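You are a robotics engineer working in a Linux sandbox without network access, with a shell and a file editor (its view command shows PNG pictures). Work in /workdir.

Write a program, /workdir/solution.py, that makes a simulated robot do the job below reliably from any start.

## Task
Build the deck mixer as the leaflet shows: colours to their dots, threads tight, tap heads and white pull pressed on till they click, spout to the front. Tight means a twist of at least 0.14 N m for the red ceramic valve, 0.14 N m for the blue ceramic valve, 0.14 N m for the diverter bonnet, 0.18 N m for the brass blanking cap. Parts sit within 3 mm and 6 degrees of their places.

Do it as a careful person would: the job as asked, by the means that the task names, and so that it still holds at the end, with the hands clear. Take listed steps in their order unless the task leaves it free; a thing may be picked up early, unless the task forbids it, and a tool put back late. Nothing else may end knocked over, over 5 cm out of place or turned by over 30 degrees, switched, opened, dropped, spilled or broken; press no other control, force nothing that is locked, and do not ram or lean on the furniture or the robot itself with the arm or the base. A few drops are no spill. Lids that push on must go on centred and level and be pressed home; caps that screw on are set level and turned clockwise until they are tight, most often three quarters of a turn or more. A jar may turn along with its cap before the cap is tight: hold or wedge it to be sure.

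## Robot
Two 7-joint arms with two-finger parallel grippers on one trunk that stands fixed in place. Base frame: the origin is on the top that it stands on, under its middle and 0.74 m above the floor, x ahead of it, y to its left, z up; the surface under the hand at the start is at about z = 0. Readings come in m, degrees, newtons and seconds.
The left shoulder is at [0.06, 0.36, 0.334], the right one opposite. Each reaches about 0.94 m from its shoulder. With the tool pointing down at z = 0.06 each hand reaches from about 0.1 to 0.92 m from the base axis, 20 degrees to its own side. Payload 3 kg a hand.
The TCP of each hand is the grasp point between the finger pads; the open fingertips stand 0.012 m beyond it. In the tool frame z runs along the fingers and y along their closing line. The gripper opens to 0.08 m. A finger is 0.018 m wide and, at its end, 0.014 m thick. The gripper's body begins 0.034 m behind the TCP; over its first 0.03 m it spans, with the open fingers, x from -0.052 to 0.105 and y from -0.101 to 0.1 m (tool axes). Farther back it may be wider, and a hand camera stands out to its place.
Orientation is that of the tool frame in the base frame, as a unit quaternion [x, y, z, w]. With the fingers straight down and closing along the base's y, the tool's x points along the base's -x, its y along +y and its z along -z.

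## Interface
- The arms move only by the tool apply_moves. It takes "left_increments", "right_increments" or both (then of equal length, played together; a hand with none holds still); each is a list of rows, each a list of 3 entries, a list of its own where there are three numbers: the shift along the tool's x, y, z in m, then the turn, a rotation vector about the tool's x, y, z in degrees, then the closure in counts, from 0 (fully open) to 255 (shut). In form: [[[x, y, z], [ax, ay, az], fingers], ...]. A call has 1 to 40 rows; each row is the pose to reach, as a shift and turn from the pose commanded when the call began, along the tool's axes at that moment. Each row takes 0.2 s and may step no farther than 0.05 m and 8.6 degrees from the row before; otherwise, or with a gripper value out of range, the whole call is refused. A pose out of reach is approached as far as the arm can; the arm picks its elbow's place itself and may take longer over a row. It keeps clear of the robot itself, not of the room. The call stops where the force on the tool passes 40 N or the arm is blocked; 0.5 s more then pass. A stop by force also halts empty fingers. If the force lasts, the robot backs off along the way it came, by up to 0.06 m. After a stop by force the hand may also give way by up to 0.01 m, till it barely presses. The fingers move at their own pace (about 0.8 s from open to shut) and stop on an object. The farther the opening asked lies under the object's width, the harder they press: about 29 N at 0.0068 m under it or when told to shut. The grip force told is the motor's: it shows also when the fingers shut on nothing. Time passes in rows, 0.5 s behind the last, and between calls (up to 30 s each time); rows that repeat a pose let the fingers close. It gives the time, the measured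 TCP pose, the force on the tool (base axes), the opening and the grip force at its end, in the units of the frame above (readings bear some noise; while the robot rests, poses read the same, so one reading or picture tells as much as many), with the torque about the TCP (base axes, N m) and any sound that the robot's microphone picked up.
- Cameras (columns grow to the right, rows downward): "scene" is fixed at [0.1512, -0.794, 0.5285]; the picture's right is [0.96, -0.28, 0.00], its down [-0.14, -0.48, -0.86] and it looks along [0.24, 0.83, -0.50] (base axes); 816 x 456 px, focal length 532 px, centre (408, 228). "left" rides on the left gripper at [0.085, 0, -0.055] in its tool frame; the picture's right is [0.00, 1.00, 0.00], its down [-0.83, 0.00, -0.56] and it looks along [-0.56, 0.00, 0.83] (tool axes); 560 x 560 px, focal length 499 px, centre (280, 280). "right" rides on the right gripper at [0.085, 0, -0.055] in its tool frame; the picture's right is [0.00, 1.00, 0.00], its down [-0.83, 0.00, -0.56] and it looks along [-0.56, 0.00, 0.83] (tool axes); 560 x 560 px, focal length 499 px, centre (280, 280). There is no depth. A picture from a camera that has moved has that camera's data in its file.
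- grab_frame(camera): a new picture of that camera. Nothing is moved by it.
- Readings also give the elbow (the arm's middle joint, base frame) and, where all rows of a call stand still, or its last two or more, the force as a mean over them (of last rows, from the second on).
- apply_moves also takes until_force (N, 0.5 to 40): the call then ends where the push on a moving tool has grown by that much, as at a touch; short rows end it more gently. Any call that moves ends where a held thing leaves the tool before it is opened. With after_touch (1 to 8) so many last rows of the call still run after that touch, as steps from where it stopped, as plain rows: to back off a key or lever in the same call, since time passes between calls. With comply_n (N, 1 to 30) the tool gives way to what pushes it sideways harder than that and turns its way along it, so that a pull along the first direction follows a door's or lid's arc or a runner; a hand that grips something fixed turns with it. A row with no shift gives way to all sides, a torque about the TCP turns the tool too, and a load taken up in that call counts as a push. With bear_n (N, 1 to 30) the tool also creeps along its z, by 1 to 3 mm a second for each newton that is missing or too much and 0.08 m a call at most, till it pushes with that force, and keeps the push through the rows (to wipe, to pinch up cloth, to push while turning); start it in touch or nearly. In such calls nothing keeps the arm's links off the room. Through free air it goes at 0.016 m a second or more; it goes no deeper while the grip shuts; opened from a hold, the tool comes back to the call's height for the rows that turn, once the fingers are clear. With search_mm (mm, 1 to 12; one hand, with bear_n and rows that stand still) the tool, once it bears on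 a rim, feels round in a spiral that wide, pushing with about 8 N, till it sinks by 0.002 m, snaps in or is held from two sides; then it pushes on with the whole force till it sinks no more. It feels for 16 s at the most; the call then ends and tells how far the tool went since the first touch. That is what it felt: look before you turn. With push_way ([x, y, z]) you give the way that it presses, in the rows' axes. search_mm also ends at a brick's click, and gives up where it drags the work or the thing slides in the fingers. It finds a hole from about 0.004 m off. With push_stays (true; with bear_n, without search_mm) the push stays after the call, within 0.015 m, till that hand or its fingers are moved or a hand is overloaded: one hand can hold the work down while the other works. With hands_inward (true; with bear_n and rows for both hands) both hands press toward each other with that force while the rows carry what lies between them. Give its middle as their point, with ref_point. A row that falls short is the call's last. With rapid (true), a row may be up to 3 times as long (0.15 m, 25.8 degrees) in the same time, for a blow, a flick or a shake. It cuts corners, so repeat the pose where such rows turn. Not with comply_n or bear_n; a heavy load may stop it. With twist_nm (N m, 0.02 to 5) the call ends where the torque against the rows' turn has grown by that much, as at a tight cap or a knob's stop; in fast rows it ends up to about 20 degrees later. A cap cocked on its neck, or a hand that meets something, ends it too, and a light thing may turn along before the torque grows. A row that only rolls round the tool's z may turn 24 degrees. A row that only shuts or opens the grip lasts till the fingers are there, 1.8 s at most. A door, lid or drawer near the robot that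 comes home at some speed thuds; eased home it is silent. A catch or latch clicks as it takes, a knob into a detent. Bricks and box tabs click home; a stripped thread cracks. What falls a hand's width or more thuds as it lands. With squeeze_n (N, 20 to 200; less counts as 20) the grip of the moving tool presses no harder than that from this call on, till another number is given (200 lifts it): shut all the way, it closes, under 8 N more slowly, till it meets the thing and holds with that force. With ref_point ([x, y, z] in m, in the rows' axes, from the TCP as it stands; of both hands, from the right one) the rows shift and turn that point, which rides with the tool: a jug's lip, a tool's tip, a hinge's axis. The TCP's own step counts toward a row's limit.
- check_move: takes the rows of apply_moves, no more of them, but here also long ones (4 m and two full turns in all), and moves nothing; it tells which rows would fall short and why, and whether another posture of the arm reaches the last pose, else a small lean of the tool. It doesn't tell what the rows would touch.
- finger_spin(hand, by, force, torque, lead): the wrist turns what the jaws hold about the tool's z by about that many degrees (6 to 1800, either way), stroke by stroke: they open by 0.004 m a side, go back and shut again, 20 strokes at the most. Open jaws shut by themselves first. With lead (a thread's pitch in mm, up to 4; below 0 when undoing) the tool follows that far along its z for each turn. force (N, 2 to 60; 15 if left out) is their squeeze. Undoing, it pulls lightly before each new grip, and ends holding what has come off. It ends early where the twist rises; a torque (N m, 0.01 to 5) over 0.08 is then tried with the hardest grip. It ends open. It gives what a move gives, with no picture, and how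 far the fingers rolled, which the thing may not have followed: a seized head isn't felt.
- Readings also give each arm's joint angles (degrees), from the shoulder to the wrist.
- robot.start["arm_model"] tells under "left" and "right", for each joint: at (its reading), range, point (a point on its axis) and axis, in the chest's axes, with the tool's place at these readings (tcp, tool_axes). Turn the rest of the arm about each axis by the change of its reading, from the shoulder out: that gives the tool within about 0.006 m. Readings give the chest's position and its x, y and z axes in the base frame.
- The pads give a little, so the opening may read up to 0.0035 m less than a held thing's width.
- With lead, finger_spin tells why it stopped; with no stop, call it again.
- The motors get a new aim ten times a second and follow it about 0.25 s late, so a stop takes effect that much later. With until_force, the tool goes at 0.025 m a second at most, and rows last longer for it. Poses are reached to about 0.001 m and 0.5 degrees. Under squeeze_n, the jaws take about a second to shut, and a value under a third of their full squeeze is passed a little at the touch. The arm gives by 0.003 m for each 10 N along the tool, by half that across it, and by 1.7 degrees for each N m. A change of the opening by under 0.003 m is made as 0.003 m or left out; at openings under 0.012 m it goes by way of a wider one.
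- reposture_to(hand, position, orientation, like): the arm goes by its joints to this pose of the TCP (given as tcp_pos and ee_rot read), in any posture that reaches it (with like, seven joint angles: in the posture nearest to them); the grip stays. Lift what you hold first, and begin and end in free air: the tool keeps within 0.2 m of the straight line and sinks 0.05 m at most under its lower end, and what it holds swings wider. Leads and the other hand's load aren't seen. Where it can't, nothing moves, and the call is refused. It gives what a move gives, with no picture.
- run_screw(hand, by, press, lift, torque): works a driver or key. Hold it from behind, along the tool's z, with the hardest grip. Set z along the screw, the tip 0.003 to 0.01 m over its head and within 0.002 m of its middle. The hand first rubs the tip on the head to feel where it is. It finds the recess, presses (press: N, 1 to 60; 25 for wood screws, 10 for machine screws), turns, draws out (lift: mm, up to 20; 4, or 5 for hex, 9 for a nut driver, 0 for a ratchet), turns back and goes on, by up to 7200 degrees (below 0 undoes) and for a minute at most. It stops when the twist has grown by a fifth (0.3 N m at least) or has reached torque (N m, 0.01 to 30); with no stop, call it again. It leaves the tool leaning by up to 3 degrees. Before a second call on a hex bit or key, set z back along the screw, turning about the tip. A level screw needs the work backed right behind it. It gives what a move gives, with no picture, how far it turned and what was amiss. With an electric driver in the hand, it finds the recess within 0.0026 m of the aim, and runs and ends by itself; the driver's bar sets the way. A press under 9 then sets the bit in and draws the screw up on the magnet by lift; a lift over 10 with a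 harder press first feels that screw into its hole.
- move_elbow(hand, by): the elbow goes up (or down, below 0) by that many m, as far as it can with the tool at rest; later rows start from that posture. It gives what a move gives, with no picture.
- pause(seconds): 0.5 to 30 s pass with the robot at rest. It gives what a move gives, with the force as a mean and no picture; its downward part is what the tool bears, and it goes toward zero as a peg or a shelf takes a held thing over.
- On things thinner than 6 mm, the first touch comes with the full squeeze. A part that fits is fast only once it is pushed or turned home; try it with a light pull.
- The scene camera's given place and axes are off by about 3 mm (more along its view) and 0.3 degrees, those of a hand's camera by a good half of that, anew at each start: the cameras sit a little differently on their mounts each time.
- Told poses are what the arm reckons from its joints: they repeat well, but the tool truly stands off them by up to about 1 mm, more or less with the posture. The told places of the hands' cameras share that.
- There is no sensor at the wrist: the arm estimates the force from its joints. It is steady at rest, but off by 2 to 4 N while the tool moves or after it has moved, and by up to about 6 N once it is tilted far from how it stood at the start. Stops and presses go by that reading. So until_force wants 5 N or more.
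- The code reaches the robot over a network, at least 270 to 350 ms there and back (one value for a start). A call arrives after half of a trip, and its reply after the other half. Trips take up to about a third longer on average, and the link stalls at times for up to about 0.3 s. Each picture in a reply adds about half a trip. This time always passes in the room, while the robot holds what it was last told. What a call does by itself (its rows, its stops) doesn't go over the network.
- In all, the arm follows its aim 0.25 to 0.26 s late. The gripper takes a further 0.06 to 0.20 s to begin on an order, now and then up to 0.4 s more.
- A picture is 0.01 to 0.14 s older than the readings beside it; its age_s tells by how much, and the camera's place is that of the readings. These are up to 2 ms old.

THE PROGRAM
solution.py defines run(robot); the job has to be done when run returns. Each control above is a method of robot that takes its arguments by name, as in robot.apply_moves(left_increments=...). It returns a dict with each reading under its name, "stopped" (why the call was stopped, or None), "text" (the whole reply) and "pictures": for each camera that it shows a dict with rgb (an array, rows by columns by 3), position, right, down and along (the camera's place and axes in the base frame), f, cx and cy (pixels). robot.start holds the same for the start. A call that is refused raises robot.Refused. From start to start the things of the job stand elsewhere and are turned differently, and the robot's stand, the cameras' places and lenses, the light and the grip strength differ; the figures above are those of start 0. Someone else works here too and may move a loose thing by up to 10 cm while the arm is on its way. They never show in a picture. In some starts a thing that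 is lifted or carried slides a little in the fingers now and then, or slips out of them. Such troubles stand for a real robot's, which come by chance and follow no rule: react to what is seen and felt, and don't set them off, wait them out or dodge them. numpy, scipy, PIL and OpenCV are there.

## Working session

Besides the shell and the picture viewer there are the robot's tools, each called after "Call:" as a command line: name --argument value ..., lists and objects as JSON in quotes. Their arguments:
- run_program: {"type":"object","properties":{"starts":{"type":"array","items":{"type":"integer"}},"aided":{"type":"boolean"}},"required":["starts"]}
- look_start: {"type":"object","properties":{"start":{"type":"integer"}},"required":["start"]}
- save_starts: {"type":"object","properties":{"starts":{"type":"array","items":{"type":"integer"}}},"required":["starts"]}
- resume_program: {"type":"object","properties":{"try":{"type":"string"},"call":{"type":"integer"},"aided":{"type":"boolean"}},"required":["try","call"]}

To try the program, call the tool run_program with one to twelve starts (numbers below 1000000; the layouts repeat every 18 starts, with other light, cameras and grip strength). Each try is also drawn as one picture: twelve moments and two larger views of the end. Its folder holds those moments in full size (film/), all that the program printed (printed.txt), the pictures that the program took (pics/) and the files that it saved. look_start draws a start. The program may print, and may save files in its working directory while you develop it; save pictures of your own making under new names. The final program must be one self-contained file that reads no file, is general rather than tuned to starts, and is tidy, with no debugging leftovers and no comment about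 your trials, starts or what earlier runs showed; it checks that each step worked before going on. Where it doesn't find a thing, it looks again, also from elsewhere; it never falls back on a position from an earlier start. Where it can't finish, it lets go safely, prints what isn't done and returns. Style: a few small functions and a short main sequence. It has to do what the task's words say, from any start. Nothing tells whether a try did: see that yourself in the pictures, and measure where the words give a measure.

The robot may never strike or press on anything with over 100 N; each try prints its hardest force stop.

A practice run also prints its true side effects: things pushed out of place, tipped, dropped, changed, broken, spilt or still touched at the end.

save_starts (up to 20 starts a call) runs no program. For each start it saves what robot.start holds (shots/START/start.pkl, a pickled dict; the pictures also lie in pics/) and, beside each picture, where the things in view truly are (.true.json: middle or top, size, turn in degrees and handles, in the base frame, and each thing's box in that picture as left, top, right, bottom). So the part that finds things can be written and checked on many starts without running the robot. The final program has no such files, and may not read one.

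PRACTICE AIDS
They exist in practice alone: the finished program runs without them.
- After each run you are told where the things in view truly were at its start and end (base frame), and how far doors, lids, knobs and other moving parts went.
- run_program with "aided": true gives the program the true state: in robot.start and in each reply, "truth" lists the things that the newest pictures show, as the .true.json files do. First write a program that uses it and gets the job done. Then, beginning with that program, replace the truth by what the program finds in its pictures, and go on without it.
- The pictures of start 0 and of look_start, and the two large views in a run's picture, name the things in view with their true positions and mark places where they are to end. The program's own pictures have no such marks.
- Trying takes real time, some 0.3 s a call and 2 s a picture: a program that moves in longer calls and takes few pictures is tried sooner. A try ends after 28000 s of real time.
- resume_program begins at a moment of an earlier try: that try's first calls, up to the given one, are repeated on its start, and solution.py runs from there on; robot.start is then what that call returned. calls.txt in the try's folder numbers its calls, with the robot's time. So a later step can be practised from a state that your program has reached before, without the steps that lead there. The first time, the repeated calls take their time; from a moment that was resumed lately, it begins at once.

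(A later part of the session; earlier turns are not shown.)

```bash
cd /workdir; cat src/a_geom.py src/b_parts.py src/c_arm.py
```

```text
from collections import namedtuple
from functools import cached_property
from operator import itemgetter

import cv2
import numpy as np
from scipy.sparse.csgraph import dijkstra
from scipy.spatial import cKDTree
from scipy.spatial.transform import Rotation

MM = 0.001
UP = np.array([0.0, 0.0, 1.0])
first = itemgetter(0)


class Trouble(Exception):
    """A step did not work out; the caller may look again and retry."""


# ------------------------------------------------------------------ geometry

def unit(v):
    return v / (np.linalg.norm(v, axis=-1, keepdims=True) + 1e-12)


def turn(axis, degrees):
    return Rotation.from_rotvec(unit(np.array(axis, float)) * degrees, degrees=True).as_matrix()


def swing(a, b):
    """The least rotation that takes direction a to direction b."""
    return turn(np.cross(a, b), angle(a, b))


def angle(a, b):
    return np.degrees(np.arccos(np.clip(unit(a) @ unit(b), -1, 1)))


def heading(v):
    return np.degrees(np.arctan2(v[1], v[0]))


def tool(yaw, pitch=0.0):
    """Tool axes with the fingers down; the camera looks toward yaw, and pitch swings the fingers that way."""
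    return turn(UP, yaw) @ turn([0, 1, 0], -pitch) @ np.diag([-1.0, 1.0, -1.0])


def frame(axis):
    """A rotation whose z is the given axis."""
    x = unit(np.cross([0.0, 1.0, 0.0] if abs(axis[1]) < 0.9 else [1.0, 0.0, 0.0], axis))
    return np.c_[x, np.cross(axis, x), axis]


def lattice(*ranges):
    return np.stack(np.meshgrid(*ranges, indexing='ij'), -1).reshape(-1, len(ranges))


def ring(radius, height, count):
    a = np.linspace(0, 2 * np.pi, count, endpoint=False)
    return np.c_[radius * np.cos(a), radius * np.sin(a), np.full(count, height)]


# ------------------------------------------------------------------ the parts

GRAIN = 0.00015
MATERIALS = ['brass', 'chrome', 'mirror', 'red', 'blue', 'green', 'black', 'white', 'paper']


def painted(points, material):
    """The points, with the number of their material as a fourth column."""
    return np.c_[points, np.full(len(points), MATERIALS.index(material.strip('~')))]


class Kind:
    """A sort of part, round about its z. Its outline runs in mm from the foot outward, up and inward again.

    Each corner is (radius, height, the material that leads up to it). A '~' marks a face whose edges are vague.
    """

    def __init__(self, name, outline, grip=0, side_grip=0, count=1):
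        self.name, self.count = name, count
        self.grip, self.side_grip = grip * MM, side_grip * MM  # TCP heights for taking it standing, and lying
        self.corners = np.array([corner[:2] for corner in outline], float) * MM
        self.faces = [(a, b, corner[2]) for a, b, corner in zip(self.corners, self.corners[1:], outline[1:])]
        self.radius, self.height = self.corners.max(0)
        self.base = self.corners[self.corners[:, 1] == 0, 0].max()
        self.width = 2 * max(a[0] for a, b, _ in self.faces if b[1] > max(a[1], min(self.grip, self.height) - 0.008))
        self.section = np.zeros((600, 200), np.uint8)  # the solid, by height and radius, in steps of GRAIN
        cv2.fillPoly(self.section, [np.int32(np.round(self.corners / GRAIN)) + [0, 1]], 1)
        self.section = cv2.erode(self.section, np.ones((5, 5)))
        self.points = np.concatenate([ring(r, z, int(r / 0.0007) + 1) for a, b, _ in self.faces
                                      for r, z in np.linspace(a, b, int(np.linalg.norm(b - a) / 0.005) + 2)])
        self.hull = np.concatenate([ring(r, z, 20) for r, z in self.corners if r > 0])
        self.skin = self.stored = self.cover()  # `stored` is how it looks on the bench

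    def cover(self, count=2500):
        """Painted points, spread evenly over the surface."""
        areas = np.array([(a[0] + b[0]) * np.linalg.norm(b - a) for a, b, _ in self.faces])
        skin = []
        for (a, b, material), n in zip(self.faces, np.int32(count * areas / areas.sum() + 0.5)):
            share, bearing = (np.arange(n) + 0.5) / n, 2.39996 * np.arange(n)
            r = np.sqrt(a[0] ** 2 + share * (b[0] ** 2 - a[0] ** 2))
            skin.append(painted(np.c_[r * np.cos(bearing), r * np.sin(bearing), a[1] + share * (b[1] - a[1])], material))
        return np.concatenate(skin)

    def edges(self, eye):
        """Points on the rims and on the sides' outlines as seen from the eye, and the edges' directions there."""
        points, tangents = [], []
        for (a, b, material), following in zip(self.faces, self.faces[1:] + self.faces[:1]):
            if b[0] > 0 and '~' not in material + following[2]:
                points.append(ring(*b, int(b[0] / 0.00022)))
                tangents.append(unit(np.cross(UP, points[-1])))
            if a[0] == b[0] < np.hypot(*eye[:2]) and b[1] > a[1] and '~' not in material:
                for side in (-1, 1):
                    bearing = np.arctan2(eye[1], eye[0]) + side * np.arccos(a[0] / np.hypot(*eye[:2]))
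                    step = 0.0014 / max(np.sin(np.radians(angle(eye, UP))), 0.1)
                    points.append(np.array([(a[0] * np.cos(bearing), a[0] * np.sin(bearing), z)
                                            for z in np.arange(a[1] + step / 2, b[1], step)]).reshape(-1, 3))
                    tangents.append(UP + 0 * points[-1])
        return np.concatenate(points), np.concatenate(tangents)

    def hides(self, points, eye):
        """Which of the points this solid hides from the eye."""
        toward, middle = unit(eye - points), UP * self.height / 2
        size = np.hypot(self.radius, self.height / 2)
        reach = np.maximum(((middle - points) * toward).sum(1)[:, None] + np.linspace(-size, size, 48), 0.0008)
        way = points[:, None] + reach[..., None] * toward[:, None]
        return self.section[np.clip(way[..., 2] / GRAIN + 1.5, 0, 599).astype(int),
                            np.clip(np.hypot(way[..., 0], way[..., 1]) / GRAIN + 0.5, 0, 199).astype(int)].any(1)


def valve(colour):
    return Kind(f'{colour} ceramic valve', [
        (0, 0), (10, 0, 'brass'), (11, 1, 'brass'), (11, 6, 'brass'), (14.3, 6, 'brass~'), (14.3, 20, 'brass~'),
        (9, 20, 'brass'), (9, 30.9, colour), (8, 31.9, colour), (4, 31.9, colour), (4, 44, 'brass'), (3, 45, 'brass'),
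        (0, 45, 'brass')], 35, 21)


def tap_head(colour):
    return Kind(f'{colour} tap head', [
        (0, 12), (4.3, 12, 'black'), (4.3, 0, 'black'), (18, 0, 'chrome'), (20.5, 2.5, 'mirror'), (20.5, 10, 'mirror~'),
        (21.2, 10, colour), (21.2, 16.4, colour), (20.5, 16.4, colour), (20.5, 23, 'mirror~'), (18, 25.9, 'chrome'),
        (14, 25.9, 'chrome'), (14, 26.9, colour), (0, 26.9, colour)], 22, 16)


SEAL = Kind('black seat seal', [
    (5, 0), (10, 0, 'black'), (11, 0.9, 'black'), (11, 9.1, 'black'), (10, 10, 'black'), (5, 10, 'black'), (5, 0, 'black')],
    17, 8, count=2)
RED_VALVE, BLUE_VALVE, RED_HEAD, BLUE_HEAD = valve('red'), valve('blue'), tap_head('red'), tap_head('blue')
PISTON = Kind('diverter piston', [
    (0, 0), (7.2, 0, 'brass'), (8.2, 1, 'brass'), (8.2, 4, 'brass'), (8.2, 7.5, 'black'), (8.2, 11.2, 'brass'),
    (7.3, 12, 'brass'), (4.3, 12, 'brass'), (4.3, 34, 'brass'), (3.1, 35, 'brass'), (3.1, 42.3, 'brass'), (2.4, 43, 'brass'),
    (0, 43, 'brass')], 34, 28)
CHECK = Kind('green check valve', [
    (0, 0), (6.1, 0, 'green'), (7.3, 1.2, 'green'), (7.3, 10.6, 'green'), (7.3, 13.3, 'black'), (7.3, 22.8, 'green'),
    (6.1, 24, 'green'), (0, 24, 'green')], 28, 17)
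BONNET = Kind('diverter bonnet', [
    (14, 0), (16, 0, 'chrome'), (17.5, 1.4, 'mirror'), (17.5, 14.6, 'mirror'), (15.9, 16.2, 'chrome'), (5.1, 16.2, 'chrome'),
    (5.1, 12, 'mirror'), (14, 12, 'mirror'), (14, 0, 'mirror')], 17, 12)
CAP = Kind('brass blanking cap', [
    (0, 18), (13.5, 18, 'brass'), (13.5, 0, 'brass'), (16.6, 0, 'brass'), (16.6, 19.6, 'brass'), (15.3, 20.9, 'brass'),
    (0, 20.9, 'brass')], 20, 14)
SHROUD = Kind('chrome shroud', [
    (20, 0), (23, 0, 'chrome'), (23, 33.4, 'mirror'), (19.5, 37, 'chrome'), (9.8, 37, 'chrome'), (9.8, 33, 'mirror'),
    (20, 33, 'black'), (20, 0, 'black')], 33, 22, count=2)
PULL = Kind('white diverter pull', [
    (0, 8), (3.2, 8, 'white'), (3.2, 0, 'white'), (9.5, 0, 'white'), (11, 1.5, 'white'), (11, 14, 'white'), (7, 18, 'white'),
    (0, 18, 'white')], 15.5, 12)
HOLDER = Kind('spout holder', [(12, 0), (18, 0, 'black'), (18, 24, 'black'), (12, 24, 'black'), (12, 0, 'black')])


class Spout(Kind):
    """A round foot and collar, and a tube that arches toward the spout's -x."""

    TUBE = 0.0105
    LEAN = turn([0, 1, 0], -3.3)  # at rest it leans toward its outlet

    def __init__(self):
        super().__init__('swivel spout', [(0, 0), (11, 0, 'brass'), (11, 25, 'brass'), (16, 25, 'chrome'), (16, 30, 'mirror'),
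                                          (10.5, 35, 'chrome'), (10.5, 72, 'mirror~'), (0, 72, 'mirror~')], 91)
        bend = np.linspace(0, np.pi / 2, 9)
        self.arch = MM * np.array([(0, 0, 72), (0, 0, 80)] + [(30 * np.cos(a) - 30, 0, 88.5 + 30 * np.sin(a)) for a in bend]
                                  + [(x, 0, 118.5) for x in range(-37, -74, -6)]
                                  + [(-77.5 - 20 * np.sin(a), 0, 98.5 + 20 * np.cos(a)) for a in bend[::2]]
                                  + [(-97.5, 0, z) for z in (92, 86, 80)])
        tube = np.concatenate([a + k * (b - a) + ring(self.TUBE, 0, 24) @ frame(unit(b - a)).T
                               for a, b in zip(self.arch, self.arch[1:]) for k in (0, 0.33, 0.67)])
        self.points = np.r_[self.points, tube[::5]]
        self.skin = np.r_[self.skin[self.skin[:, 2] > 0.024][::2], painted(tube, 'chrome')]
        self.stored = np.r_[HOLDER.skin[::3], self.skin]

    def hides(self, points, eye):
        aside = np.cross(self.arch - points[:, None], unit(eye - points)[:, None])
        return super().hides(points, eye) | (np.linalg.norm(aside, axis=2) < self.TUBE + 0.002).any(1)


SPOUT = Spout()
KINDS = [SEAL, RED_VALVE, BLUE_VALVE, PISTON, CHECK, BONNET, CAP, SHROUD, RED_HEAD, BLUE_HEAD, PULL, SPOUT]


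class Part:
    """One part, and where it is: its foot and its axes."""

    def __init__(self, kind, foot, axes):
        self.kind, self.foot, self.axes = kind, np.array(foot, float), axes

    @property
    def axis(self):
        return self.axes[:, 2]

    @property
    def tilt(self):
        return angle(self.axis, UP)

    @property
    def lies(self):
        return 50 < self.tilt < 130

    @property
    def middle(self):
        return self.foot + self.axis * self.kind.height / 2

    @property
    def points(self):
        return self.foot + self.kind.points @ self.axes.T

    @property
    def skin(self):
        return np.c_[self.foot + self.kind.skin[:, :3] @ self.axes.T, self.kind.skin[:, 3]]

    def edges(self, eye):
        points, tangents = self.kind.edges((eye - self.foot) @ self.axes)
        return self.foot + points @ self.axes.T, tangents @ self.axes.T

    def hides(self, points, eye):
        return self.kind.hides((points - self.foot) @ self.axes, (eye - self.foot) @ self.axes)

    def seen_from(self, p, R):
        return Part(self.kind, R.T @ (self.foot - p), R.T @ self.axes)

    def carried_by(self, p, R):
        return Part(self.kind, p + R @ self.foot, R @ self.axes)


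def boss(site, bore, radius, top, material, chamfer=1.0):
    rise = top - DECK
    outline = [(radius, rise - 1.4 * chamfer), (radius - chamfer, rise), (bore + 1.1, rise), (bore, rise - 1.5), (bore, 0)]
    return Part(Kind('boss', [(bore, 0), (radius, 0, material + '~')] + [(*corner, material) for corner in outline]),
                np.r_[site, DECK] * MM, np.eye(3))


def dot(site, colour):
    return Part(Kind('dot', [(0, 0), (7.8, 0, colour), (7.8, 0.4, colour), (0, 0.4, colour)]), np.r_[site, DECK] * MM, np.eye(3))


# The mixer body, in mm about its central boss, with x to the rear and y toward the red dot.
DECK = 36
HOT, COLD, MIDDLE, DIVERTER, OUTLET = (0, 100), (0, -100), (0, 0), (42, 36), (42, -36)
FEATURES = [boss(HOT, 12, 19, 52, 'brass'), boss(COLD, 12, 19, 52, 'brass'), boss(MIDDLE, 11.9, 17.9, 61, 'chrome', 0.1),
            boss(DIVERTER, 8.9, 14, 54, 'brass'), boss(OUTLET, 7.9, 13, 52.3, 'brass'),
            dot((-14, 60), 'red'), dot((-14, -60), 'blue')]
DECK_TOP = np.array([p for p in lattice(np.arange(-32, 68, 2), np.arange(-134, 135, 2), [DECK])
                     if p[0] < 33 or abs(p[1]) < 57]) * MM
DECK_MIDDLE = DECK_TOP.mean(0) * [1, 1, 0]
MAT_HALF, MAT_TOP = np.array([0.14, 0.35]), 0.006
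SHEET = np.array([[0.134, 0, 0.265], [0, 0.21, 0]])  # the leaflet, from the middle of its lower edge: up it, and to its side
LEAFLET = lattice(np.linspace(0, 1, 80), np.linspace(-1, 1, 120)) @ SHEET
BEYOND = lattice(np.arange(0.12, 0.4, 0.04), [-0.8, -0.75, -0.7, 0.7, 0.75, 0.8], np.arange(0.02, 0.27, 0.04))  # past the bench's ends


class Bench:
    """What is known of the things on the bench, and a cloud of points that the arms keep away from."""

    def __init__(self):
        self.loose, self.fitted = [], []  # fitted parts are kept in the body's frame
        self.body = self.mat = self.leaflet = None  # each a place and axes
        self.holder, self.arms, self.sweeps = None, [], 0
        self.update()

    def on_body(self, site, height=0.0):
        return self.body[0] + self.body[1] @ np.r_[site, height] * MM

    @property
    def assembly(self):
        """The body's features and the fitted parts, in the base frame."""
        return [part.carried_by(*self.body) for part in FEATURES + self.fitted]

    @property
    def limits(self):
        """How far ahead and to either side the arms may go; the bench ends a little behind the leaflet."""
        return np.array([self.leaflet[0][0] + 0.15 if self.leaflet else 0.68, 0.86])

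    def mat_depth(self, points):
        """How far inside the mat's edge the points lie."""
        return (MAT_HALF - np.abs((points - self.mat[0]) @ self.mat[1])[..., :2]).min(-1)

    def ground(self, points):
        return MAT_TOP * (self.mat_depth(points) > 0)

    def update(self, without=None):
        clouds = [lattice(np.arange(-0.13, 0.08, 0.02), [-0.04, 0, 0.04], np.arange(0, 0.11, 0.02))]  # the clamp
        clouds += [part.points for part in self.loose if part is not without]
        if self.leaflet:
            clouds.append(self.leaflet[0] + LEAFLET[::11] @ self.leaflet[1].T)
            clouds.append(self.mat[0] + BEYOND @ self.mat[1].T)
        else:
            clouds.append(lattice(np.arange(0.46, 0.7, 0.03), np.arange(-0.8, 0.8, 0.03), [0.1, 0.265]))
        if self.body:
            clouds.append(self.body[0] + np.r_[DECK_TOP[::5], DECK_TOP[::7] - UP * 0.016] @ self.body[1].T)
            clouds += [part.points for part in self.assembly]
        if self.holder is not None:
            clouds += [self.holder + ring(0.018, z, 24) for z in (0.01, 0.024)]
        self.points = np.concatenate(clouds)
        self.tree = cKDTree(self.points)


# ------------------------------------------------------------------ the arms

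CAMERA_PLACE = np.array([0.085, 0.0, -0.055])
< truncated lines 320-367 >
...Kinematics of one arm, and spheres that cover it."""

    def __init__(self, model, chest):
        self.at = np.array(model['at'])
        self.low, self.high = np.clip(np.array(model['range']).T, *UNFLIPPED)
        self.point, self.axis = np.array(model['point']) + chest, unit(np.array(model['axis']))
        self.tcp, self.axes = np.array(model['tcp']) + chest, np.array(model['tool_axes']).T
        self.cross = np.array([np.cross(np.eye(3), a) for a in self.axis])
        shoulder, upper, elbow, wrist = self.point[[0, 2, 3, 4]]
        fore = self.axis[4] * np.sign(self.axis[4] @ (wrist - elbow))
        side = self.axis[5] * self.axis[0, 2]
        balls = [(0, shoulder + k * self.axis[1], 0.064) for k in (-0.065, 0, 0.065)]
        balls += [(0, shoulder - k * UP, r) for k, r in ((0.08, 0.066), (0.15, 0.064), (0.22, 0.075), (0.3, 0.1))]
        balls += [(1, shoulder + k * (upper - shoulder), 0.062) for k in (0.3, 0.55, 0.8)]
        balls += [(2, elbow + k * self.axis[3], 0.062) for k in (-0.05, 0.05)]
        balls += [(3, wrist - k * fore, 0.061) for k in (0.31, 0.23)]
        balls += [(4, wrist - k * fore + s * side, r) for k, s, r in
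                  ((0.17, 0.05, 0.052), (0.11, 0.08, 0.038), (0.06, 0.085, 0.042), (0, 0.07, 0.06), (0, 0, 0.058))]
        balls += [(6, self.tcp - k * self.axes[:, 2], 0.05) for k in (0.235, 0.18)]
        self.links = len(balls)
        balls += [(6, self.tcp + self.axes @ (0, y, z), 0.042) for y in (-0.07, 0, 0.07) for z in (-0.065, -0.12)]
        balls += [(6, self.tcp + self.axes @ c, r) for c, r in
                  (((0.092, 0, -0.066), 0.025), ((-0.04, 0, -0.062), 0.028), ((0, 0.03, -0.01), 0.03),
                   ((0, -0.03, -0.01), 0.03))]
        self.link, self.centre, self.radius = (np.array(column) for column in zip(*balls))

    def frames(self, q):
        q = np.radians(np.atleast_2d(q) - self.at)[:, :, None, None]
        R, t, Rs, ts = np.eye(3)[None], 0.0, [], []
        for i, K in enumerate(self.cross):
            Q = np.eye(3) + np.sin(q[:, i]) * K + (1 - np.cos(q[:, i])) * (K @ K)
            t = t + (R @ (self.point[i] - Q @ self.point[i])[..., None])[..., 0]
            R = R @ Q
            Rs.append(R)
            ts.append(t)
        return np.stack(Rs, 1), np.stack(ts, 1)

    def pose(self, q):
        R, t = self.frames(q)
        return R[:, 6] @ self.tcp + t[:, 6], R[:, 6] @ self.axes

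    def spheres(self, q):
        R, t = self.frames(q)
        return np.einsum('nkij,kj->nki', R[:, self.link], self.centre) + t[:, self.link]

    def solve(self, p, goal, q, rounds=30, margin=5):
        """Joint angles for a pose from each of the seeds q, and which of them reach it."""
        q = np.array(np.atleast_2d(q), float)
        for _ in range(rounds):
            R, t = self.frames(q)
            tcp = R[:, 6] @ self.tcp + t[:, 6]
            twist = Rotation.from_matrix(goal @ np.swapaxes(R[:, 6] @ self.axes, 1, 2)).as_rotvec()
            error = np.c_[p - tcp, 0.3 * twist]
            if np.abs(error).max() < 1e-4:
                break
            axes = np.einsum('nkij,kj->nki', R, self.axis)
            J = np.concatenate([np.cross(axes, tcp[:, None] - np.einsum('nkij,kj->nki', R, self.point) - t),
                                0.3 * axes], 2)
            for _ in range(2):
                step = np.degrees(J @ np.linalg.solve(np.swapaxes(J, 1, 2) @ J + 2e-4 * np.eye(6), error[..., None]))
                step = step[..., 0]
                J = J * ~(((q <= self.low + margin) & (step < 0)) | ((q >= self.high - margin) & (step > 0)))[..., None]
            step *= np.minimum(1, 30 / (np.abs(step).max(1, keepdims=True) + 1e-9))
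            q = np.clip(q + step, self.low + margin, self.high - margin)
        return q, np.linalg.norm(error, axis=1) < 0.001

    def strain(self, q):
        """How awkward the postures are: near the joints' ends, or far from an easy posture."""
        room = np.minimum(q - self.low, self.high - q)
        return (np.maximum(0, 22 - room) ** 2).sum(-1) / 6 + np.abs(q - EASY_POSTURE) @ [0, 0.1, 0.3, 0, 0.3, 0, 0.05]


class Arm:
    """One arm: its readings, planned travel by the joints, and straight moves of the tool."""

    def __init__(self, robot, hand, readings, bench):
        self.robot, self.hand, self.readings, self.bench = robot, hand, readings, bench
        self.chain = Chain(readings['arm_model'][hand], np.array(readings['chest position']))
        self.random = np.random.default_rng(0)
        self.grip, self.way_out, self.seeds, self.heard = 0, [], [], ''
        self.held = None  # the part in the fingers, in the tool's frame
        self.camera_shift, self.mat_tone = np.zeros(3), None

    def read(self, name):
        return np.array(self.readings[self.hand + '_' + name], float)

    @property
    def p(self):
        return self.read('tcp_pos')

    @property
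    def R(self):
        return Rotation.from_quat(self.read('ee_rot')).as_matrix()

    @property
    def q(self):
        return self.read('joint angles')

    @property
    def opening(self):
        return float(self.read('width'))

    @property
    def other(self):
        return next(arm for arm in self.bench.arms if arm is not self)

    @property
    def load(self):
        """The box round the held part, in the tool's frame."""
        if not self.held:
            return ()
        points = self.held.points / MM
        return [((points.max(0) + points.min(0)) / 2, np.ptp(points, axis=0) / 2 * 0.9, 0)]

    def call(self, control, **arguments):
        try:
            reply = getattr(self.robot, control)(**arguments)
        except self.robot.Refused as refusal:
            raise Trouble(f'{control} was refused: {refusal}')
        self.readings.update(reply)
        self.heard += ''.join(line for line in reply['text'].splitlines() if line.startswith('heard'))
        if 'left the tool' in (reply.get('stopped') or ''):
            self.held = None
        return reply

    def rows(self, rows, **options):
        """Plays rows of (shift, turn) in the tool's axes. Tells whether they ended at a touch or twist that was asked for."""
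        for start in range(0, len(rows), 40):
            done = rows[start - 1] if start else (np.zeros(3), np.zeros(3))
            back = Rotation.from_rotvec(done[1], degrees=True).inv()
            part = [[back.apply(np.array(shift) - done[0]).tolist(),
                     (back * Rotation.from_rotvec(spin, degrees=True)).as_rotvec(degrees=True).tolist(), self.grip]
                    for shift, spin in rows[start:start + 40]]
            stop = self.call('apply_moves', **{self.hand + '_increments': part}, **options)['stopped']
            if stop and ('asked' in stop or 'search_mm' in options):
                return True
            if stop:
                raise Trouble(stop)
        return False

    def line(self, p, R=None, speed=0.15, spin=35.0):
        shift = self.R.T @ (p - self.p)
        twist = np.zeros(3) if R is None else Rotation.from_matrix(self.R.T @ R).as_rotvec(degrees=True)
        n = int(np.ceil(max(np.linalg.norm(shift) / speed, np.linalg.norm(twist) / spin, 0.2) * 5 - 1e-6))
        return [(shift * k / n, twist * k / n) for k in range(1, n + 1)]

    def move(self, p, R=None, speed=0.15, spin=35.0, settle=0, **options):
        rows = self.line(p, R, speed, spin)
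        return self.rows(rows + rows[-1:] * settle, **options)

    def roll(self, degrees, rate, **options):
        return self.rows([(np.zeros(3), UP * a) for a in np.linspace(0, degrees, int(abs(degrees) / rate) + 2)[1:]], **options)

    def stay(self, count, **options):
        return self.rows([(np.zeros(3), np.zeros(3))] * count, **options)

    def set_opening(self, opening):
        self.grip = int(round(255 * np.clip(1 - opening / 0.08, 0, 1)))

    def shut(self, squeeze):
        self.grip = 255
        self.stay(3, squeeze_n=squeeze)

    def reaches(self, poses):
        rows = [[shift.tolist(), twist.tolist(), self.grip] for shift, twist in (self.line(*pose)[-1] for pose in poses)]
        return 'fall short' not in self.robot.check_move(**{self.hand + '_increments': rows})['text']

    def link_clearance(self, q, other):
        """Least gap of the links to the room and the table, and of the whole arm to itself and the other arm."""
        chain, n = self.chain, self.chain.links
        balls = chain.spheres(q)
        moving, near, far = (chain.link >= 2) & (np.arange(len(chain.link)) < n), chain.link <= 1, chain.link >= 4
        gaps = [self.bench.tree.query(balls[:, moving], distance_upper_bound=0.15)[0] - chain.radius[moving],
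                balls[:, moving, 2] - chain.radius[moving] - 0.01,
                (self.bench.limits - np.abs(balls[..., :2])).min(2) - chain.radius + 0.01]
        for ours, centres, radii in ((far, balls[:, near], chain.radius[near]),
                                     (slice(n, None), balls[:, chain.link == 3], chain.radius[chain.link == 3]),
                                     (chain.link >= 1, self.other.chain.spheres(other), chain.radius)):
            apart = np.linalg.norm(balls[:, ours, None] - centres[:, None], axis=-1)
            gaps.append((apart - chain.radius[ours, None] - radii - 0.01).reshape(len(balls), -1))
        return np.concatenate(gaps, 1).min(1)

    def can_shift(self, shift):
        """Whether the tool can go straight by this shift, clear of everything."""
        q, boxes = self.q, hand_boxes(self.opening, self.load)
        for p in self.p + np.linspace(0.25, 1, 4)[:, None] * shift:
            q, good = self.chain.solve(p, self.R, q)
            gaps = [self.link_clearance(q, self.other.q), hand_clearance(p, self.R, boxes, self.bench.points),
                    hand_floor(p, self.R, boxes)[0, :, 2] - MAT_TOP]
            if not good[0] or np.concatenate(gaps).min() < 0.005:
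                return False
        return True

    def postures(self, poses, count=24):
        """Clear postures that run through the poses in turn, as (cost, angles at the last pose), best first."""
        chain = self.chain
        q = EASY_POSTURE + self.random.uniform(-1, 1, (count, 7)) * [90, 60, 110, 35, 150, 50, 130]
        q[:2 + len(self.seeds)] = [self.q, EASY_POSTURE] + self.seeds
        cost, least = np.zeros(count), np.full(count, 1.0)
        for i, (p, R) in enumerate(poses):
            last, (q, good) = q, chain.solve(p, R, q)
            least = np.minimum(least, self.link_clearance(q, PARKED))
            if i == 0 and good.any():
                self.seeds = [q[good][least[good].argmax()]] + self.seeds[:5]
            good &= (least > 0) & ((i == 0) | (np.abs(q - last)[:, :6].max(1) < 40))
            q, cost, least = q[good], (cost + chain.strain(q) / len(poses))[good], least[good]
            if not good.any():
                return []
        cost += np.abs(q - self.q) @ JOINT_WEIGHT / 16 + np.interp(least, [0, 0.012, ROOMY, 0.05], [400, 150, 25, 0])
        return sorted(zip(cost, q), key=first)

    def path_to(self, goal, barred):
        """A short chain of postures to the goal, joined by clear straight joint moves that avoid the barred ones; or None."""
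        chain, boxes, other = self.chain, hand_boxes(self.opening, self.load), self.other.q

        def clearance(q):
            p, R = chain.pose(q)
            lowest = hand_floor(p, R, boxes)[..., 2].min(1)
            tall = self.bench.points[self.bench.points[:, 2] > lowest.min() - 0.03]
            return np.min([self.link_clearance(q, other) - 0.005, lowest - 0.006, hand_clearance(p, R, boxes, tall)], 0)

        def clear(a, b):
            q = np.linspace(a, b, int(np.abs(b - a).max() / 2.5) + 2)
            away = np.abs(q[:, None] - ends).max(2)
            if any(((np.abs(q - bad).max(1) < 8) & (away.min(1) > 8)).any() for bad in barred):
                return False
            return (clearance(q) >= np.minimum((allowed + away * 0.0004).min(1), 0.02)).all()

        def route_through(nodes):
            nodes = np.r_[ends, nodes[clearance(nodes) > 0.0199]]
            cost, known = np.linalg.norm((nodes[:, None] - nodes) * JOINT_WEIGHT, axis=2) + 15, set()
            for _ in range(500):
                before, route = dijkstra(cost, indices=1, return_predecessors=True)[1], [0]
                while route[-1] > 1 or len(route) == 1:
                    route.append(before[route[-1]])
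                if route[-1] != 1:
                    break
                for i, j in zip(route, route[1:]):
                    if (i, j) not in known and not clear(nodes[i], nodes[j]):
                        cost[i, j] = cost[j, i] = 0
                        break
                    known.add((i, j))
                else:
                    return nodes[route]

        ends = np.array([self.q, goal])
        allowed = np.minimum(clearance(ends), 0.02) - 0.002
        p, R = chain.pose(ends)
        lifted = np.concatenate([chain.solve(p + UP * rise, R, ends)[0] for rise in (0.04, 0.08, 0.14, 0.2)])
        turned = np.c_[np.tile(OVERHEAD, (6, 1)), np.repeat(ends[:, 6], 3)]
        turned[:, 0] = np.tile([ends[0, 0], ends[:, 0].mean(), ends[1, 0]], 2)
        spread = self.random.normal(size=(200, 7)) * self.random.uniform(0.2, 1.3, (200, 1)) * [25, 20, 25, 18, 25, 22, 25]
        between = ends[0] + self.random.uniform(0, 1, (200, 1)) * (ends[1] - ends[0]) + spread - [0, 10, 0, 5, 0, 0, 0]
        for nodes in (np.r_[lifted, turned], np.r_[lifted, turned, np.clip(between, chain.low + 6, chain.high - 6)]):
            path = route_through(nodes)
            if path is not None:
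                return path

    def travel(self, goal):
        """Goes by the joints to the goal posture, in hops short enough to keep to the planned way. False if there is none."""
        barred = []
        while self.way_out:
            self.move(*self.way_out.pop(0), speed=0.1)
        for _ in range(8):
            if np.abs(goal - self.q).max() < 3:
                return True
            path = self.path_to(goal, barred)
            if path is None:
                continue
            longest = 55 / (1 + len(barred) / 4)
            for q in [q for a, b in zip(path, path[1:])
                      for q in np.linspace(a, b, int(np.abs(b - a)[:6].max() / longest) + 2)[1:]]:
                p, R = self.chain.pose(q)
                try:
                    reply = self.call('reposture_to', hand=self.hand, position=p[0].tolist(), like=q.tolist(),
                                      orientation=Rotation.from_matrix(R[0]).as_quat().tolist())
                except Trouble:
                    barred += [q, (q + self.q) / 2]
                    break
                if reply['stopped']:
                    raise Trouble(reply['stopped'])
            else:
                return True
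        return False

    def go(self, goal):
        """Parks the other arm and travels."""
        return self.other.travel(PARKED) and self.travel(goal)
```

```bash
cd /workdir; sed -n 1,56p src/c_arm.py; cat src/d_view.py
```

```text
# ------------------------------------------------------------------ the arms

CAMERA_PLACE = np.array([0.085, 0.0, -0.055])
CAMERA_ALONG = np.array([-0.562, 0.0, 0.827])
FINGERTIP = 0.0115
# Boxes in the tool frame: centre and half size in mm, and their turn about the tool's y.
HAND_BOXES = [((0, 0, -52), (22, 103, 18), 0), ((0, 0, -90), (31, 105, 22), 0), ((0, 0, -135), (45, 98, 23), 0),
              ((-38, 0, -63), (16, 22, 19), 0), ((92, 0, -66), (14, 16, 14), -34), ((55, 0, -82), (30, 8, 8), -20)]
EASY_POSTURE = np.array([15.0, 10.0, 0.0, 130.0, 0.0, 45.0, 0.0])
OVERHEAD = np.array([0.0, -25.0, 0.0, 140.0, 0.0, 65.0])
PARKED = np.array([0.0, -30.0, 0.0, 65.0, 0.0, 60.0, 0.0])
UNFLIPPED = [-360, -360, -360, -360, -132, -6, -360], [360, 360, 360, 360, 132, 360, 360]  # the wrist never folds over
ROOMY = 0.03  # with less clearance than this the links are moved along straight, checked lines only
JOINT_WEIGHT = np.array([1.0, 1.0, 0.8, 0.8, 0.5, 0.5, 0.3])


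def hand_boxes(opening, load=()):
    side = opening / 2 / MM
    fingers = [((0, s * (side + y), z), half, 0) for s in (-1, 1)
               for y, z, half in ((7, 2.3, (9, 7, 9.2)), (14, -11, (10, 6, 4.5)), (18, -25, (10.5, 9, 9.5)))]
    boxes = HAND_BOXES + fingers + list(load)
    return [(np.array(c) * MM, np.array(h) * MM, turn([0, 1, 0], a)) for c, h, a in boxes]


def hand_clearance(p, R, boxes, points):
    """Least distance, up to 0.03 m, between the points and the hand at each of the poses p, R."""
    p, R = np.reshape(p, (-1, 3)), np.reshape(R, (-1, 3, 3))
    gap = np.full(len(p), 0.03)
    for i in range(len(p)):
        local = (points - p[i]) @ R[i]
        local = local[(np.abs(local[:, :2]).max(1) < 0.16) & (np.abs(local[:, 2]) < 0.19)]
        for centre, half, axes in boxes if len(local) else ():
            out = np.abs((local - centre) @ axes) - half
            out = out[(out[:, 0] < 0.03) & (out[:, 1] < 0.03) & (out[:, 2] < 0.03)]
            if len(out):
                gap[i] = min(gap[i], (np.linalg.norm(np.maximum(out, 0), axis=1) + np.minimum(out.max(1), 0)).min())
    return gap


def hand_floor(p, R, boxes):
    """The lowest corner of every box of the hand, as (poses, boxes, 3)."""
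    p, R = np.reshape(p, (-1, 1, 3)), np.reshape(R, (-1, 3, 3))
    corners = []
    for centre, half, axes in boxes:
        A = R @ axes
        corners.append(R @ centre - np.einsum('nij,nj->ni', A, half * np.where(A[:, 2] < 0, -1, 1)))
    return p + np.stack(corners, 1)


class Chain:
    """Kinematics of one arm, and spheres that cover it."""

    def __init__(self, model, chest):
        self.at = np.array(model['at'])


# ------------------------------------------------------------------ pictures

CAUTION = 0.012  # how dearly an edge fit pays for straying from what was expected
TONE_AXES = np.float32([[1 / 3, 1, 0], [1 / 3, -1, 1], [1 / 3, 0, -1]])  # brightness, red over green, green over blue
# How each material looks beside the mat, as a mixture of (per cent, mean tone, spread of tone), in hundredths.
#LOOKS
SUREST = [1.5 if name == 'mirror' else 4 for name in MATERIALS]  # what mirrors the ground looks much like a shadow
ANYTHING = 0.25  # the likelihood of a tone that belongs to nothing known


def likelihood(tones, material):
    total = ANYTHING
    for share, *rest in np.float32(LOOKS[material]).reshape(-1, 7) / 100:
        mean, spread = np.reshape(rest, (2, 3))
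        total = total + share / spread.prod() / 15.75 * np.exp(((tones - mean) ** 2) @ (-0.5 / spread ** 2))
    return total


class View:
    """A picture of a hand's camera. Its colours are kept as logarithms, so that light and cast merely shift them."""

    def __init__(self, picture, arm):
        self.arm, self.p, self.R, self.opening = arm, arm.p, arm.R, arm.opening
        self.held = [arm.held.carried_by(arm.p, arm.R)] if arm.held else []
        self.place = np.array(picture['position'])
        self.axes = unit(np.array([picture['right'], picture['down'], picture['along']]))
        self.f, self.centre = picture['f'], np.array([picture['cx'], picture['cy']]) - 0.5
        self.rgb, self.size = picture['rgb'], np.array(picture['rgb'].shape[1::-1])

    @property
    def tone(self):
        return cv2.log(cv2.GaussianBlur(np.float32(self.rgb), (0, 0), 0.8) + 30)

    @property
    def eye(self):
        return self.place + self.R @ self.arm.camera_shift

    @cached_property
    def clear(self):
        """The pixels that the fingers leave free."""
        mask = np.pad(np.ones(self.size[::-1] - 2, np.uint8), 1)
        for centre, half, axes in hand_boxes(self.opening)[len(HAND_BOXES):]:
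            corners = self.project(self.p + (centre + (half + 0.0015) * lattice(*[(-1, 1)] * 3)) @ self.R.T)
            cv2.fillConvexPoly(mask, cv2.convexHull(np.int32(corners)), 0)
        return mask

    @cached_property
    def evidence(self):
        """For each pixel, in thirtieths: the log odds of each material against the ground, of bare ground, of the mat."""
        tones = self.tone @ TONE_AXES - self.arm.mat_tone
        mat, wood, *others = (likelihood(tones, material) for material in ['mat', 'wood'] + MATERIALS)
        ground = np.log(mat + wood - ANYTHING)
        layers = [np.clip(np.log(other) - ground, -3, surest) for other, surest in zip(others, SUREST)]
        layers += [np.minimum(0, ground - 1) * 1.7, np.tanh(np.log(mat / wood))]
        return np.dstack([np.int8(np.round(30 * layer) * self.clear) for layer in layers])

    def odds(self, points, materials):
        return self.evidence[(*self.cells(points), materials)] / np.float32(30)

    def disregard(self, points, keep=('brass', 'red', 'blue', 'green')):
        """Takes the evidence, but for that of some materials, out of the picture of something that is no loose part."""
        points = points[(points - self.eye) @ self.axes[2] > 0.03]
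        if len(points):
            mask = np.zeros_like(self.clear)
            cv2.fillConvexPoly(mask, cv2.convexHull(np.int32(self.project(points))), 1)
            self.evidence[mask > 0] *= [name in keep for name in MATERIALS + ['bare', 'mat']]

    def project(self, points):
        local = (points - self.eye) @ self.axes.T
        return self.centre + self.f * local[..., :2] / np.maximum(local[..., 2:], 0.01)

    def cells(self, points):
        """Row and column of the points' pixels; outside the picture, those of its blank border."""
        pixels = np.clip(self.project(points) + 0.5, 0, self.size - 1).astype(int)
        return pixels[..., 1], pixels[..., 0]

    def sees(self, points, things=()):
        """Which points are in the picture, and hidden neither by the things nor by the fingers and what they hold."""
        pixels = self.project(points)
        seen = ((pixels > 3) & (pixels < self.size - 4)).all(1)
        start, toward = (points - self.p) @ self.R, (self.eye - points) @ self.R
        for centre, half, axes in hand_boxes(self.opening)[len(HAND_BOXES):]:
            low, high = np.sort([(centre + side * (half + 0.0008) - start) / toward for side in (-1, 1)], 0)
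            seen &= (low.max(1) > high.min(1)) | (high.min(1) < 0)
        for thing in [*things, *self.held]:
            seen[seen] = ~thing.hides(points[seen], self.eye)
        return seen


def sprite(view, skin, p, R):
    """What the view would show of a painted shape: its nearest point in each cell of a grid, and bare ground round it.

    Returns these points in the shape's frame, their materials, and the area in mm2 that each stands for.
    """
    origin, axes = view.axes @ (p - view.eye), view.axes @ R
    local = origin + skin[:, :3] @ axes.T
    flat, depth = local[:, :2] / np.maximum(local[:, 2:], 0.01), local[:, 2].mean()
    low, high = flat.min(0), flat.max(0)
    cell = np.sqrt((high - low).prod() * 14 / len(skin))
    cells = np.int32((flat - low) / cell) + 2
    nearest, order = np.full(cells.max(0)[::-1] + 3, -1), np.argsort(-local[:, 2])
    nearest[cells[order, 1], cells[order, 0]] = order
    shown = nearest[nearest >= 0]
    solid = cv2.fillConvexPoly(np.zeros(nearest.shape, np.uint8), cv2.convexHull(cells[shown]), 1)
    rim = low + (np.argwhere(cv2.dilate(solid, np.ones((3, 3))) > solid)[:, ::-1] - 1.5) * cell
    points = np.r_[skin[shown, :3], (np.c_[rim, np.ones(len(rim))] * depth - origin) @ axes]
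    return points, np.r_[skin[shown, 3], [len(MATERIALS)] * len(rim)].astype(int), (cell * depth / MM) ** 2


def match(views, skin, p, R):
    """How well the pictures show the shape at each of the poses p, R, which all lie near the first."""
    score = 0
    for view in views:
        points, materials, area = sprite(view, skin, p[0], R[0])
        score = score + view.odds(p[:, None] + points @ np.swapaxes(R, 1, 2), materials).sum(1) * area / len(views)
    return score


TRIALS = np.random.default_rng(0).normal(size=(120, 6)) * np.linspace(0, 1.3, 120)[:, None]
TRIALS[::2, 3:5] = 0


def search(views, skin, pivot, p, R, spread, settle=lambda p, R: (p, R, 0)):
    """Feels for the best match, shifting the shape and turning it about its pivot by about spread (mm and degrees).

    settle lets the poses come to rest, and tells what share of its score each loses. Returns the score and the pose.
    """
    for scale in (1, 0.7, 0.5, 0.35, 0.25, 0.15):
        steps = np.r_[TRIALS, -TRIALS[1:]] * spread * scale
        Rs = Rotation.from_rotvec(steps[:, 3:], degrees=True).as_matrix() @ R
        ps, Rs, loss = settle(p + R @ pivot + steps[:, :3] * MM - Rs @ pivot, Rs)
        scores = match(views, skin, ps, Rs)
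        best = np.argmax(scores - loss * abs(scores[0]))
        p, R = ps[best], Rs[best]
    return scores[best], p, R


def edge_profiles(view, points, tangents, pivot, axes, span):
    """How fast the edge points move across their edges with each motion, and the picture's edges along those ways."""
    pixels = view.project(points)
    along = unit(view.project(points + 1e-4 * tangents) - pixels)
    across = along[:, ::-1] * [1, -1]
    motions = [a * MM for a in axes.T] + [np.cross(a, points - pivot) * np.radians(1) for a in axes.T]
    rates = np.array([((view.project(points + 0.01 * m) - pixels) * across).sum(1) * 100 for m in motions])
    strips = pixels[:, None] + np.arange(-span, span + 0.1, 0.5)[:, None] * across[:, None]
    tone = view.tone
    tones = sum(cv2.remap(tone, np.float32(strips + k * along[:, None]), None, cv2.INTER_LINEAR, borderMode=cv2.BORDER_REPLICATE)
                for k in (-1.5, 0, 1.5)) / 3
    contrast = np.linalg.norm(tones[:, 3:] - tones[:, :-3], axis=2)
    return rates.T, (contrast >= cv2.dilate(contrast, np.ones((1, 5)))) * contrast ** 2 / (contrast ** 2 + 0.05 ** 2)


def snap(sights, axes, spread):
    """Moves an edge model onto the pictures' edges. Each sight is a view with edge points and their directions.

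    The model may shift along the axes and turn about them, by about spread (mm and degrees).
    Returns the motion as a shift and a rotation, and the share of the edges that were met.
    """
    sights = [sight for sight in sights if len(sight[1]) > 20]
    if not sights:
        return np.zeros(3), np.eye(3), 0.0
    pivot = np.concatenate([points for _, points, _ in sights]).mean(0)
    span = int(max((2.5 * max(spread[:3]) + 1) * MM * view.f / np.linalg.norm(pivot - view.eye) for view, _, _ in sights)) + 6
    rates, peaks = (np.concatenate(v) for v in zip(*(edge_profiles(*sight, pivot, axes, span) for sight in sights)))
    rates = (rates * spread).T
    trials = np.random.default_rng(0).normal(size=(80, 6)) * np.linspace(0, 1.6, 80)[:, None]
    rows, pairs = np.tile(np.float32(np.arange(len(peaks))), (80, 1)), (rates[:, None] * rates).reshape(36, -1)
    for width in np.geomspace(max(span / 7, 1.2), 0.9, 5):
        gaps = (np.arange(peaks.shape[1])[:, None] - np.arange(peaks.shape[1])) / 2
        kernel = np.exp(-0.5 * (gaps / width) ** 2)
        table = np.float32(np.dstack([peaks @ kernel, peaks @ (kernel * gaps)]))
        for _ in range(4):
            columns = np.float32(2 * (trials @ rates + span) - 1.5)
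            met, pull = cv2.remap(table, columns, rows, cv2.INTER_LINEAR).transpose(2, 0, 1) / len(peaks)
            stiffness = 2 * CAUTION * width ** 2 / (1 + trials ** 2)
            normal = (met @ pairs.T).reshape(-1, 6, 6) + stiffness[:, None] * np.eye(6)
            trials += 1.3 * np.linalg.solve(normal, (pull @ rates.T - stiffness * trials)[..., None])[..., 0]
    best = np.argmax(met.sum(1) - CAUTION * np.log1p(trials ** 2).sum(1))
    shift, spin = (trials[best] * spread).reshape(2, 3) @ axes.T
    spin = Rotation.from_rotvec(spin, degrees=True).as_matrix()
    return pivot + shift * MM - spin @ pivot, spin, met[best].sum()


# The outline of a finger pad's face as the hand's camera sees it: the tool's x and z in mm.
PAD = np.array([(6.7, 11.2), (2.9, 11.9), (2.4, 9.7), (-2.8, 12.1), (-7.5, 10.3), (-8.5, 5.5), (-4.8, 0.8), (-8.4, 0.7),
                (-8.2, -5.8)])


def along_lines(corners, step):
    """Points along a chain of straight lines, short of its corners, and the lines' directions."""
    shares = [np.linspace(0.12, 0.88, int(np.linalg.norm(b - a) / step) + 1)[:, None] for a, b in zip(corners, corners[1:])]
    return (np.concatenate([a + k * (b - a) for a, b, k in zip(corners, corners[1:], shares)]),
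            np.concatenate([unit(b - a) + 0 * k for a, b, k in zip(corners, corners[1:], shares)]))


def camera_error(view):
    """How far the camera sits from where it is thought to, in the tool's axes; the open fingers show it."""
    face = np.insert(PAD, 1, 0, axis=1)
    points, tangents = along_lines(np.r_[[face[0] + [0, 9, 0]], face, [face[-1] + [0, 8, 0]]] * MM, 0.0007)
    points, tangents = (np.r_[v, v * [1, -1, 1]] @ view.R.T for v in (points + [0, view.opening / 2, 0], tangents))
    shift = np.zeros(3)
    for spread in (2.5, 1.5, 0.5):
        shift += snap([(view, view.p + points + shift, tangents)], view.R, [spread] * 3 + [0] * 3)[0]
    return -shift @ view.R


def sight(view, points, tangents, things=()):
    seen = view.sees(points, things)
    return view, points[seen], tangents[seen]


def fit_edges(views, parts, axes, spread, others=()):
    """The motion that takes the parts, as one, onto their edges in the pictures, and the share of edges that it meets."""
    p, R = np.zeros(3), np.eye(3)
    for scale in (1, 0.6):
        moved = [part.carried_by(p, R) for part in parts]
        sights = [sight(view, *map(np.concatenate, zip(*(part.edges(view.eye) for part in moved))), moved + list(others))
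                  for view in views]
        shift, spin, met = snap(sights, axes, np.array(spread) * scale)
        p, R = shift + spin @ p, spin @ R
    return p, R, met


def mat_tone(views):
    """The tone of the green mat in one camera's pictures."""
    tones = np.concatenate([view.tone[::4, ::4].reshape(-1, 3) for view in views]) @ TONE_AXES
    return np.median(tones[(tones[:, 1] < -0.15) & (tones[:, 2] > 0)], 0)
```

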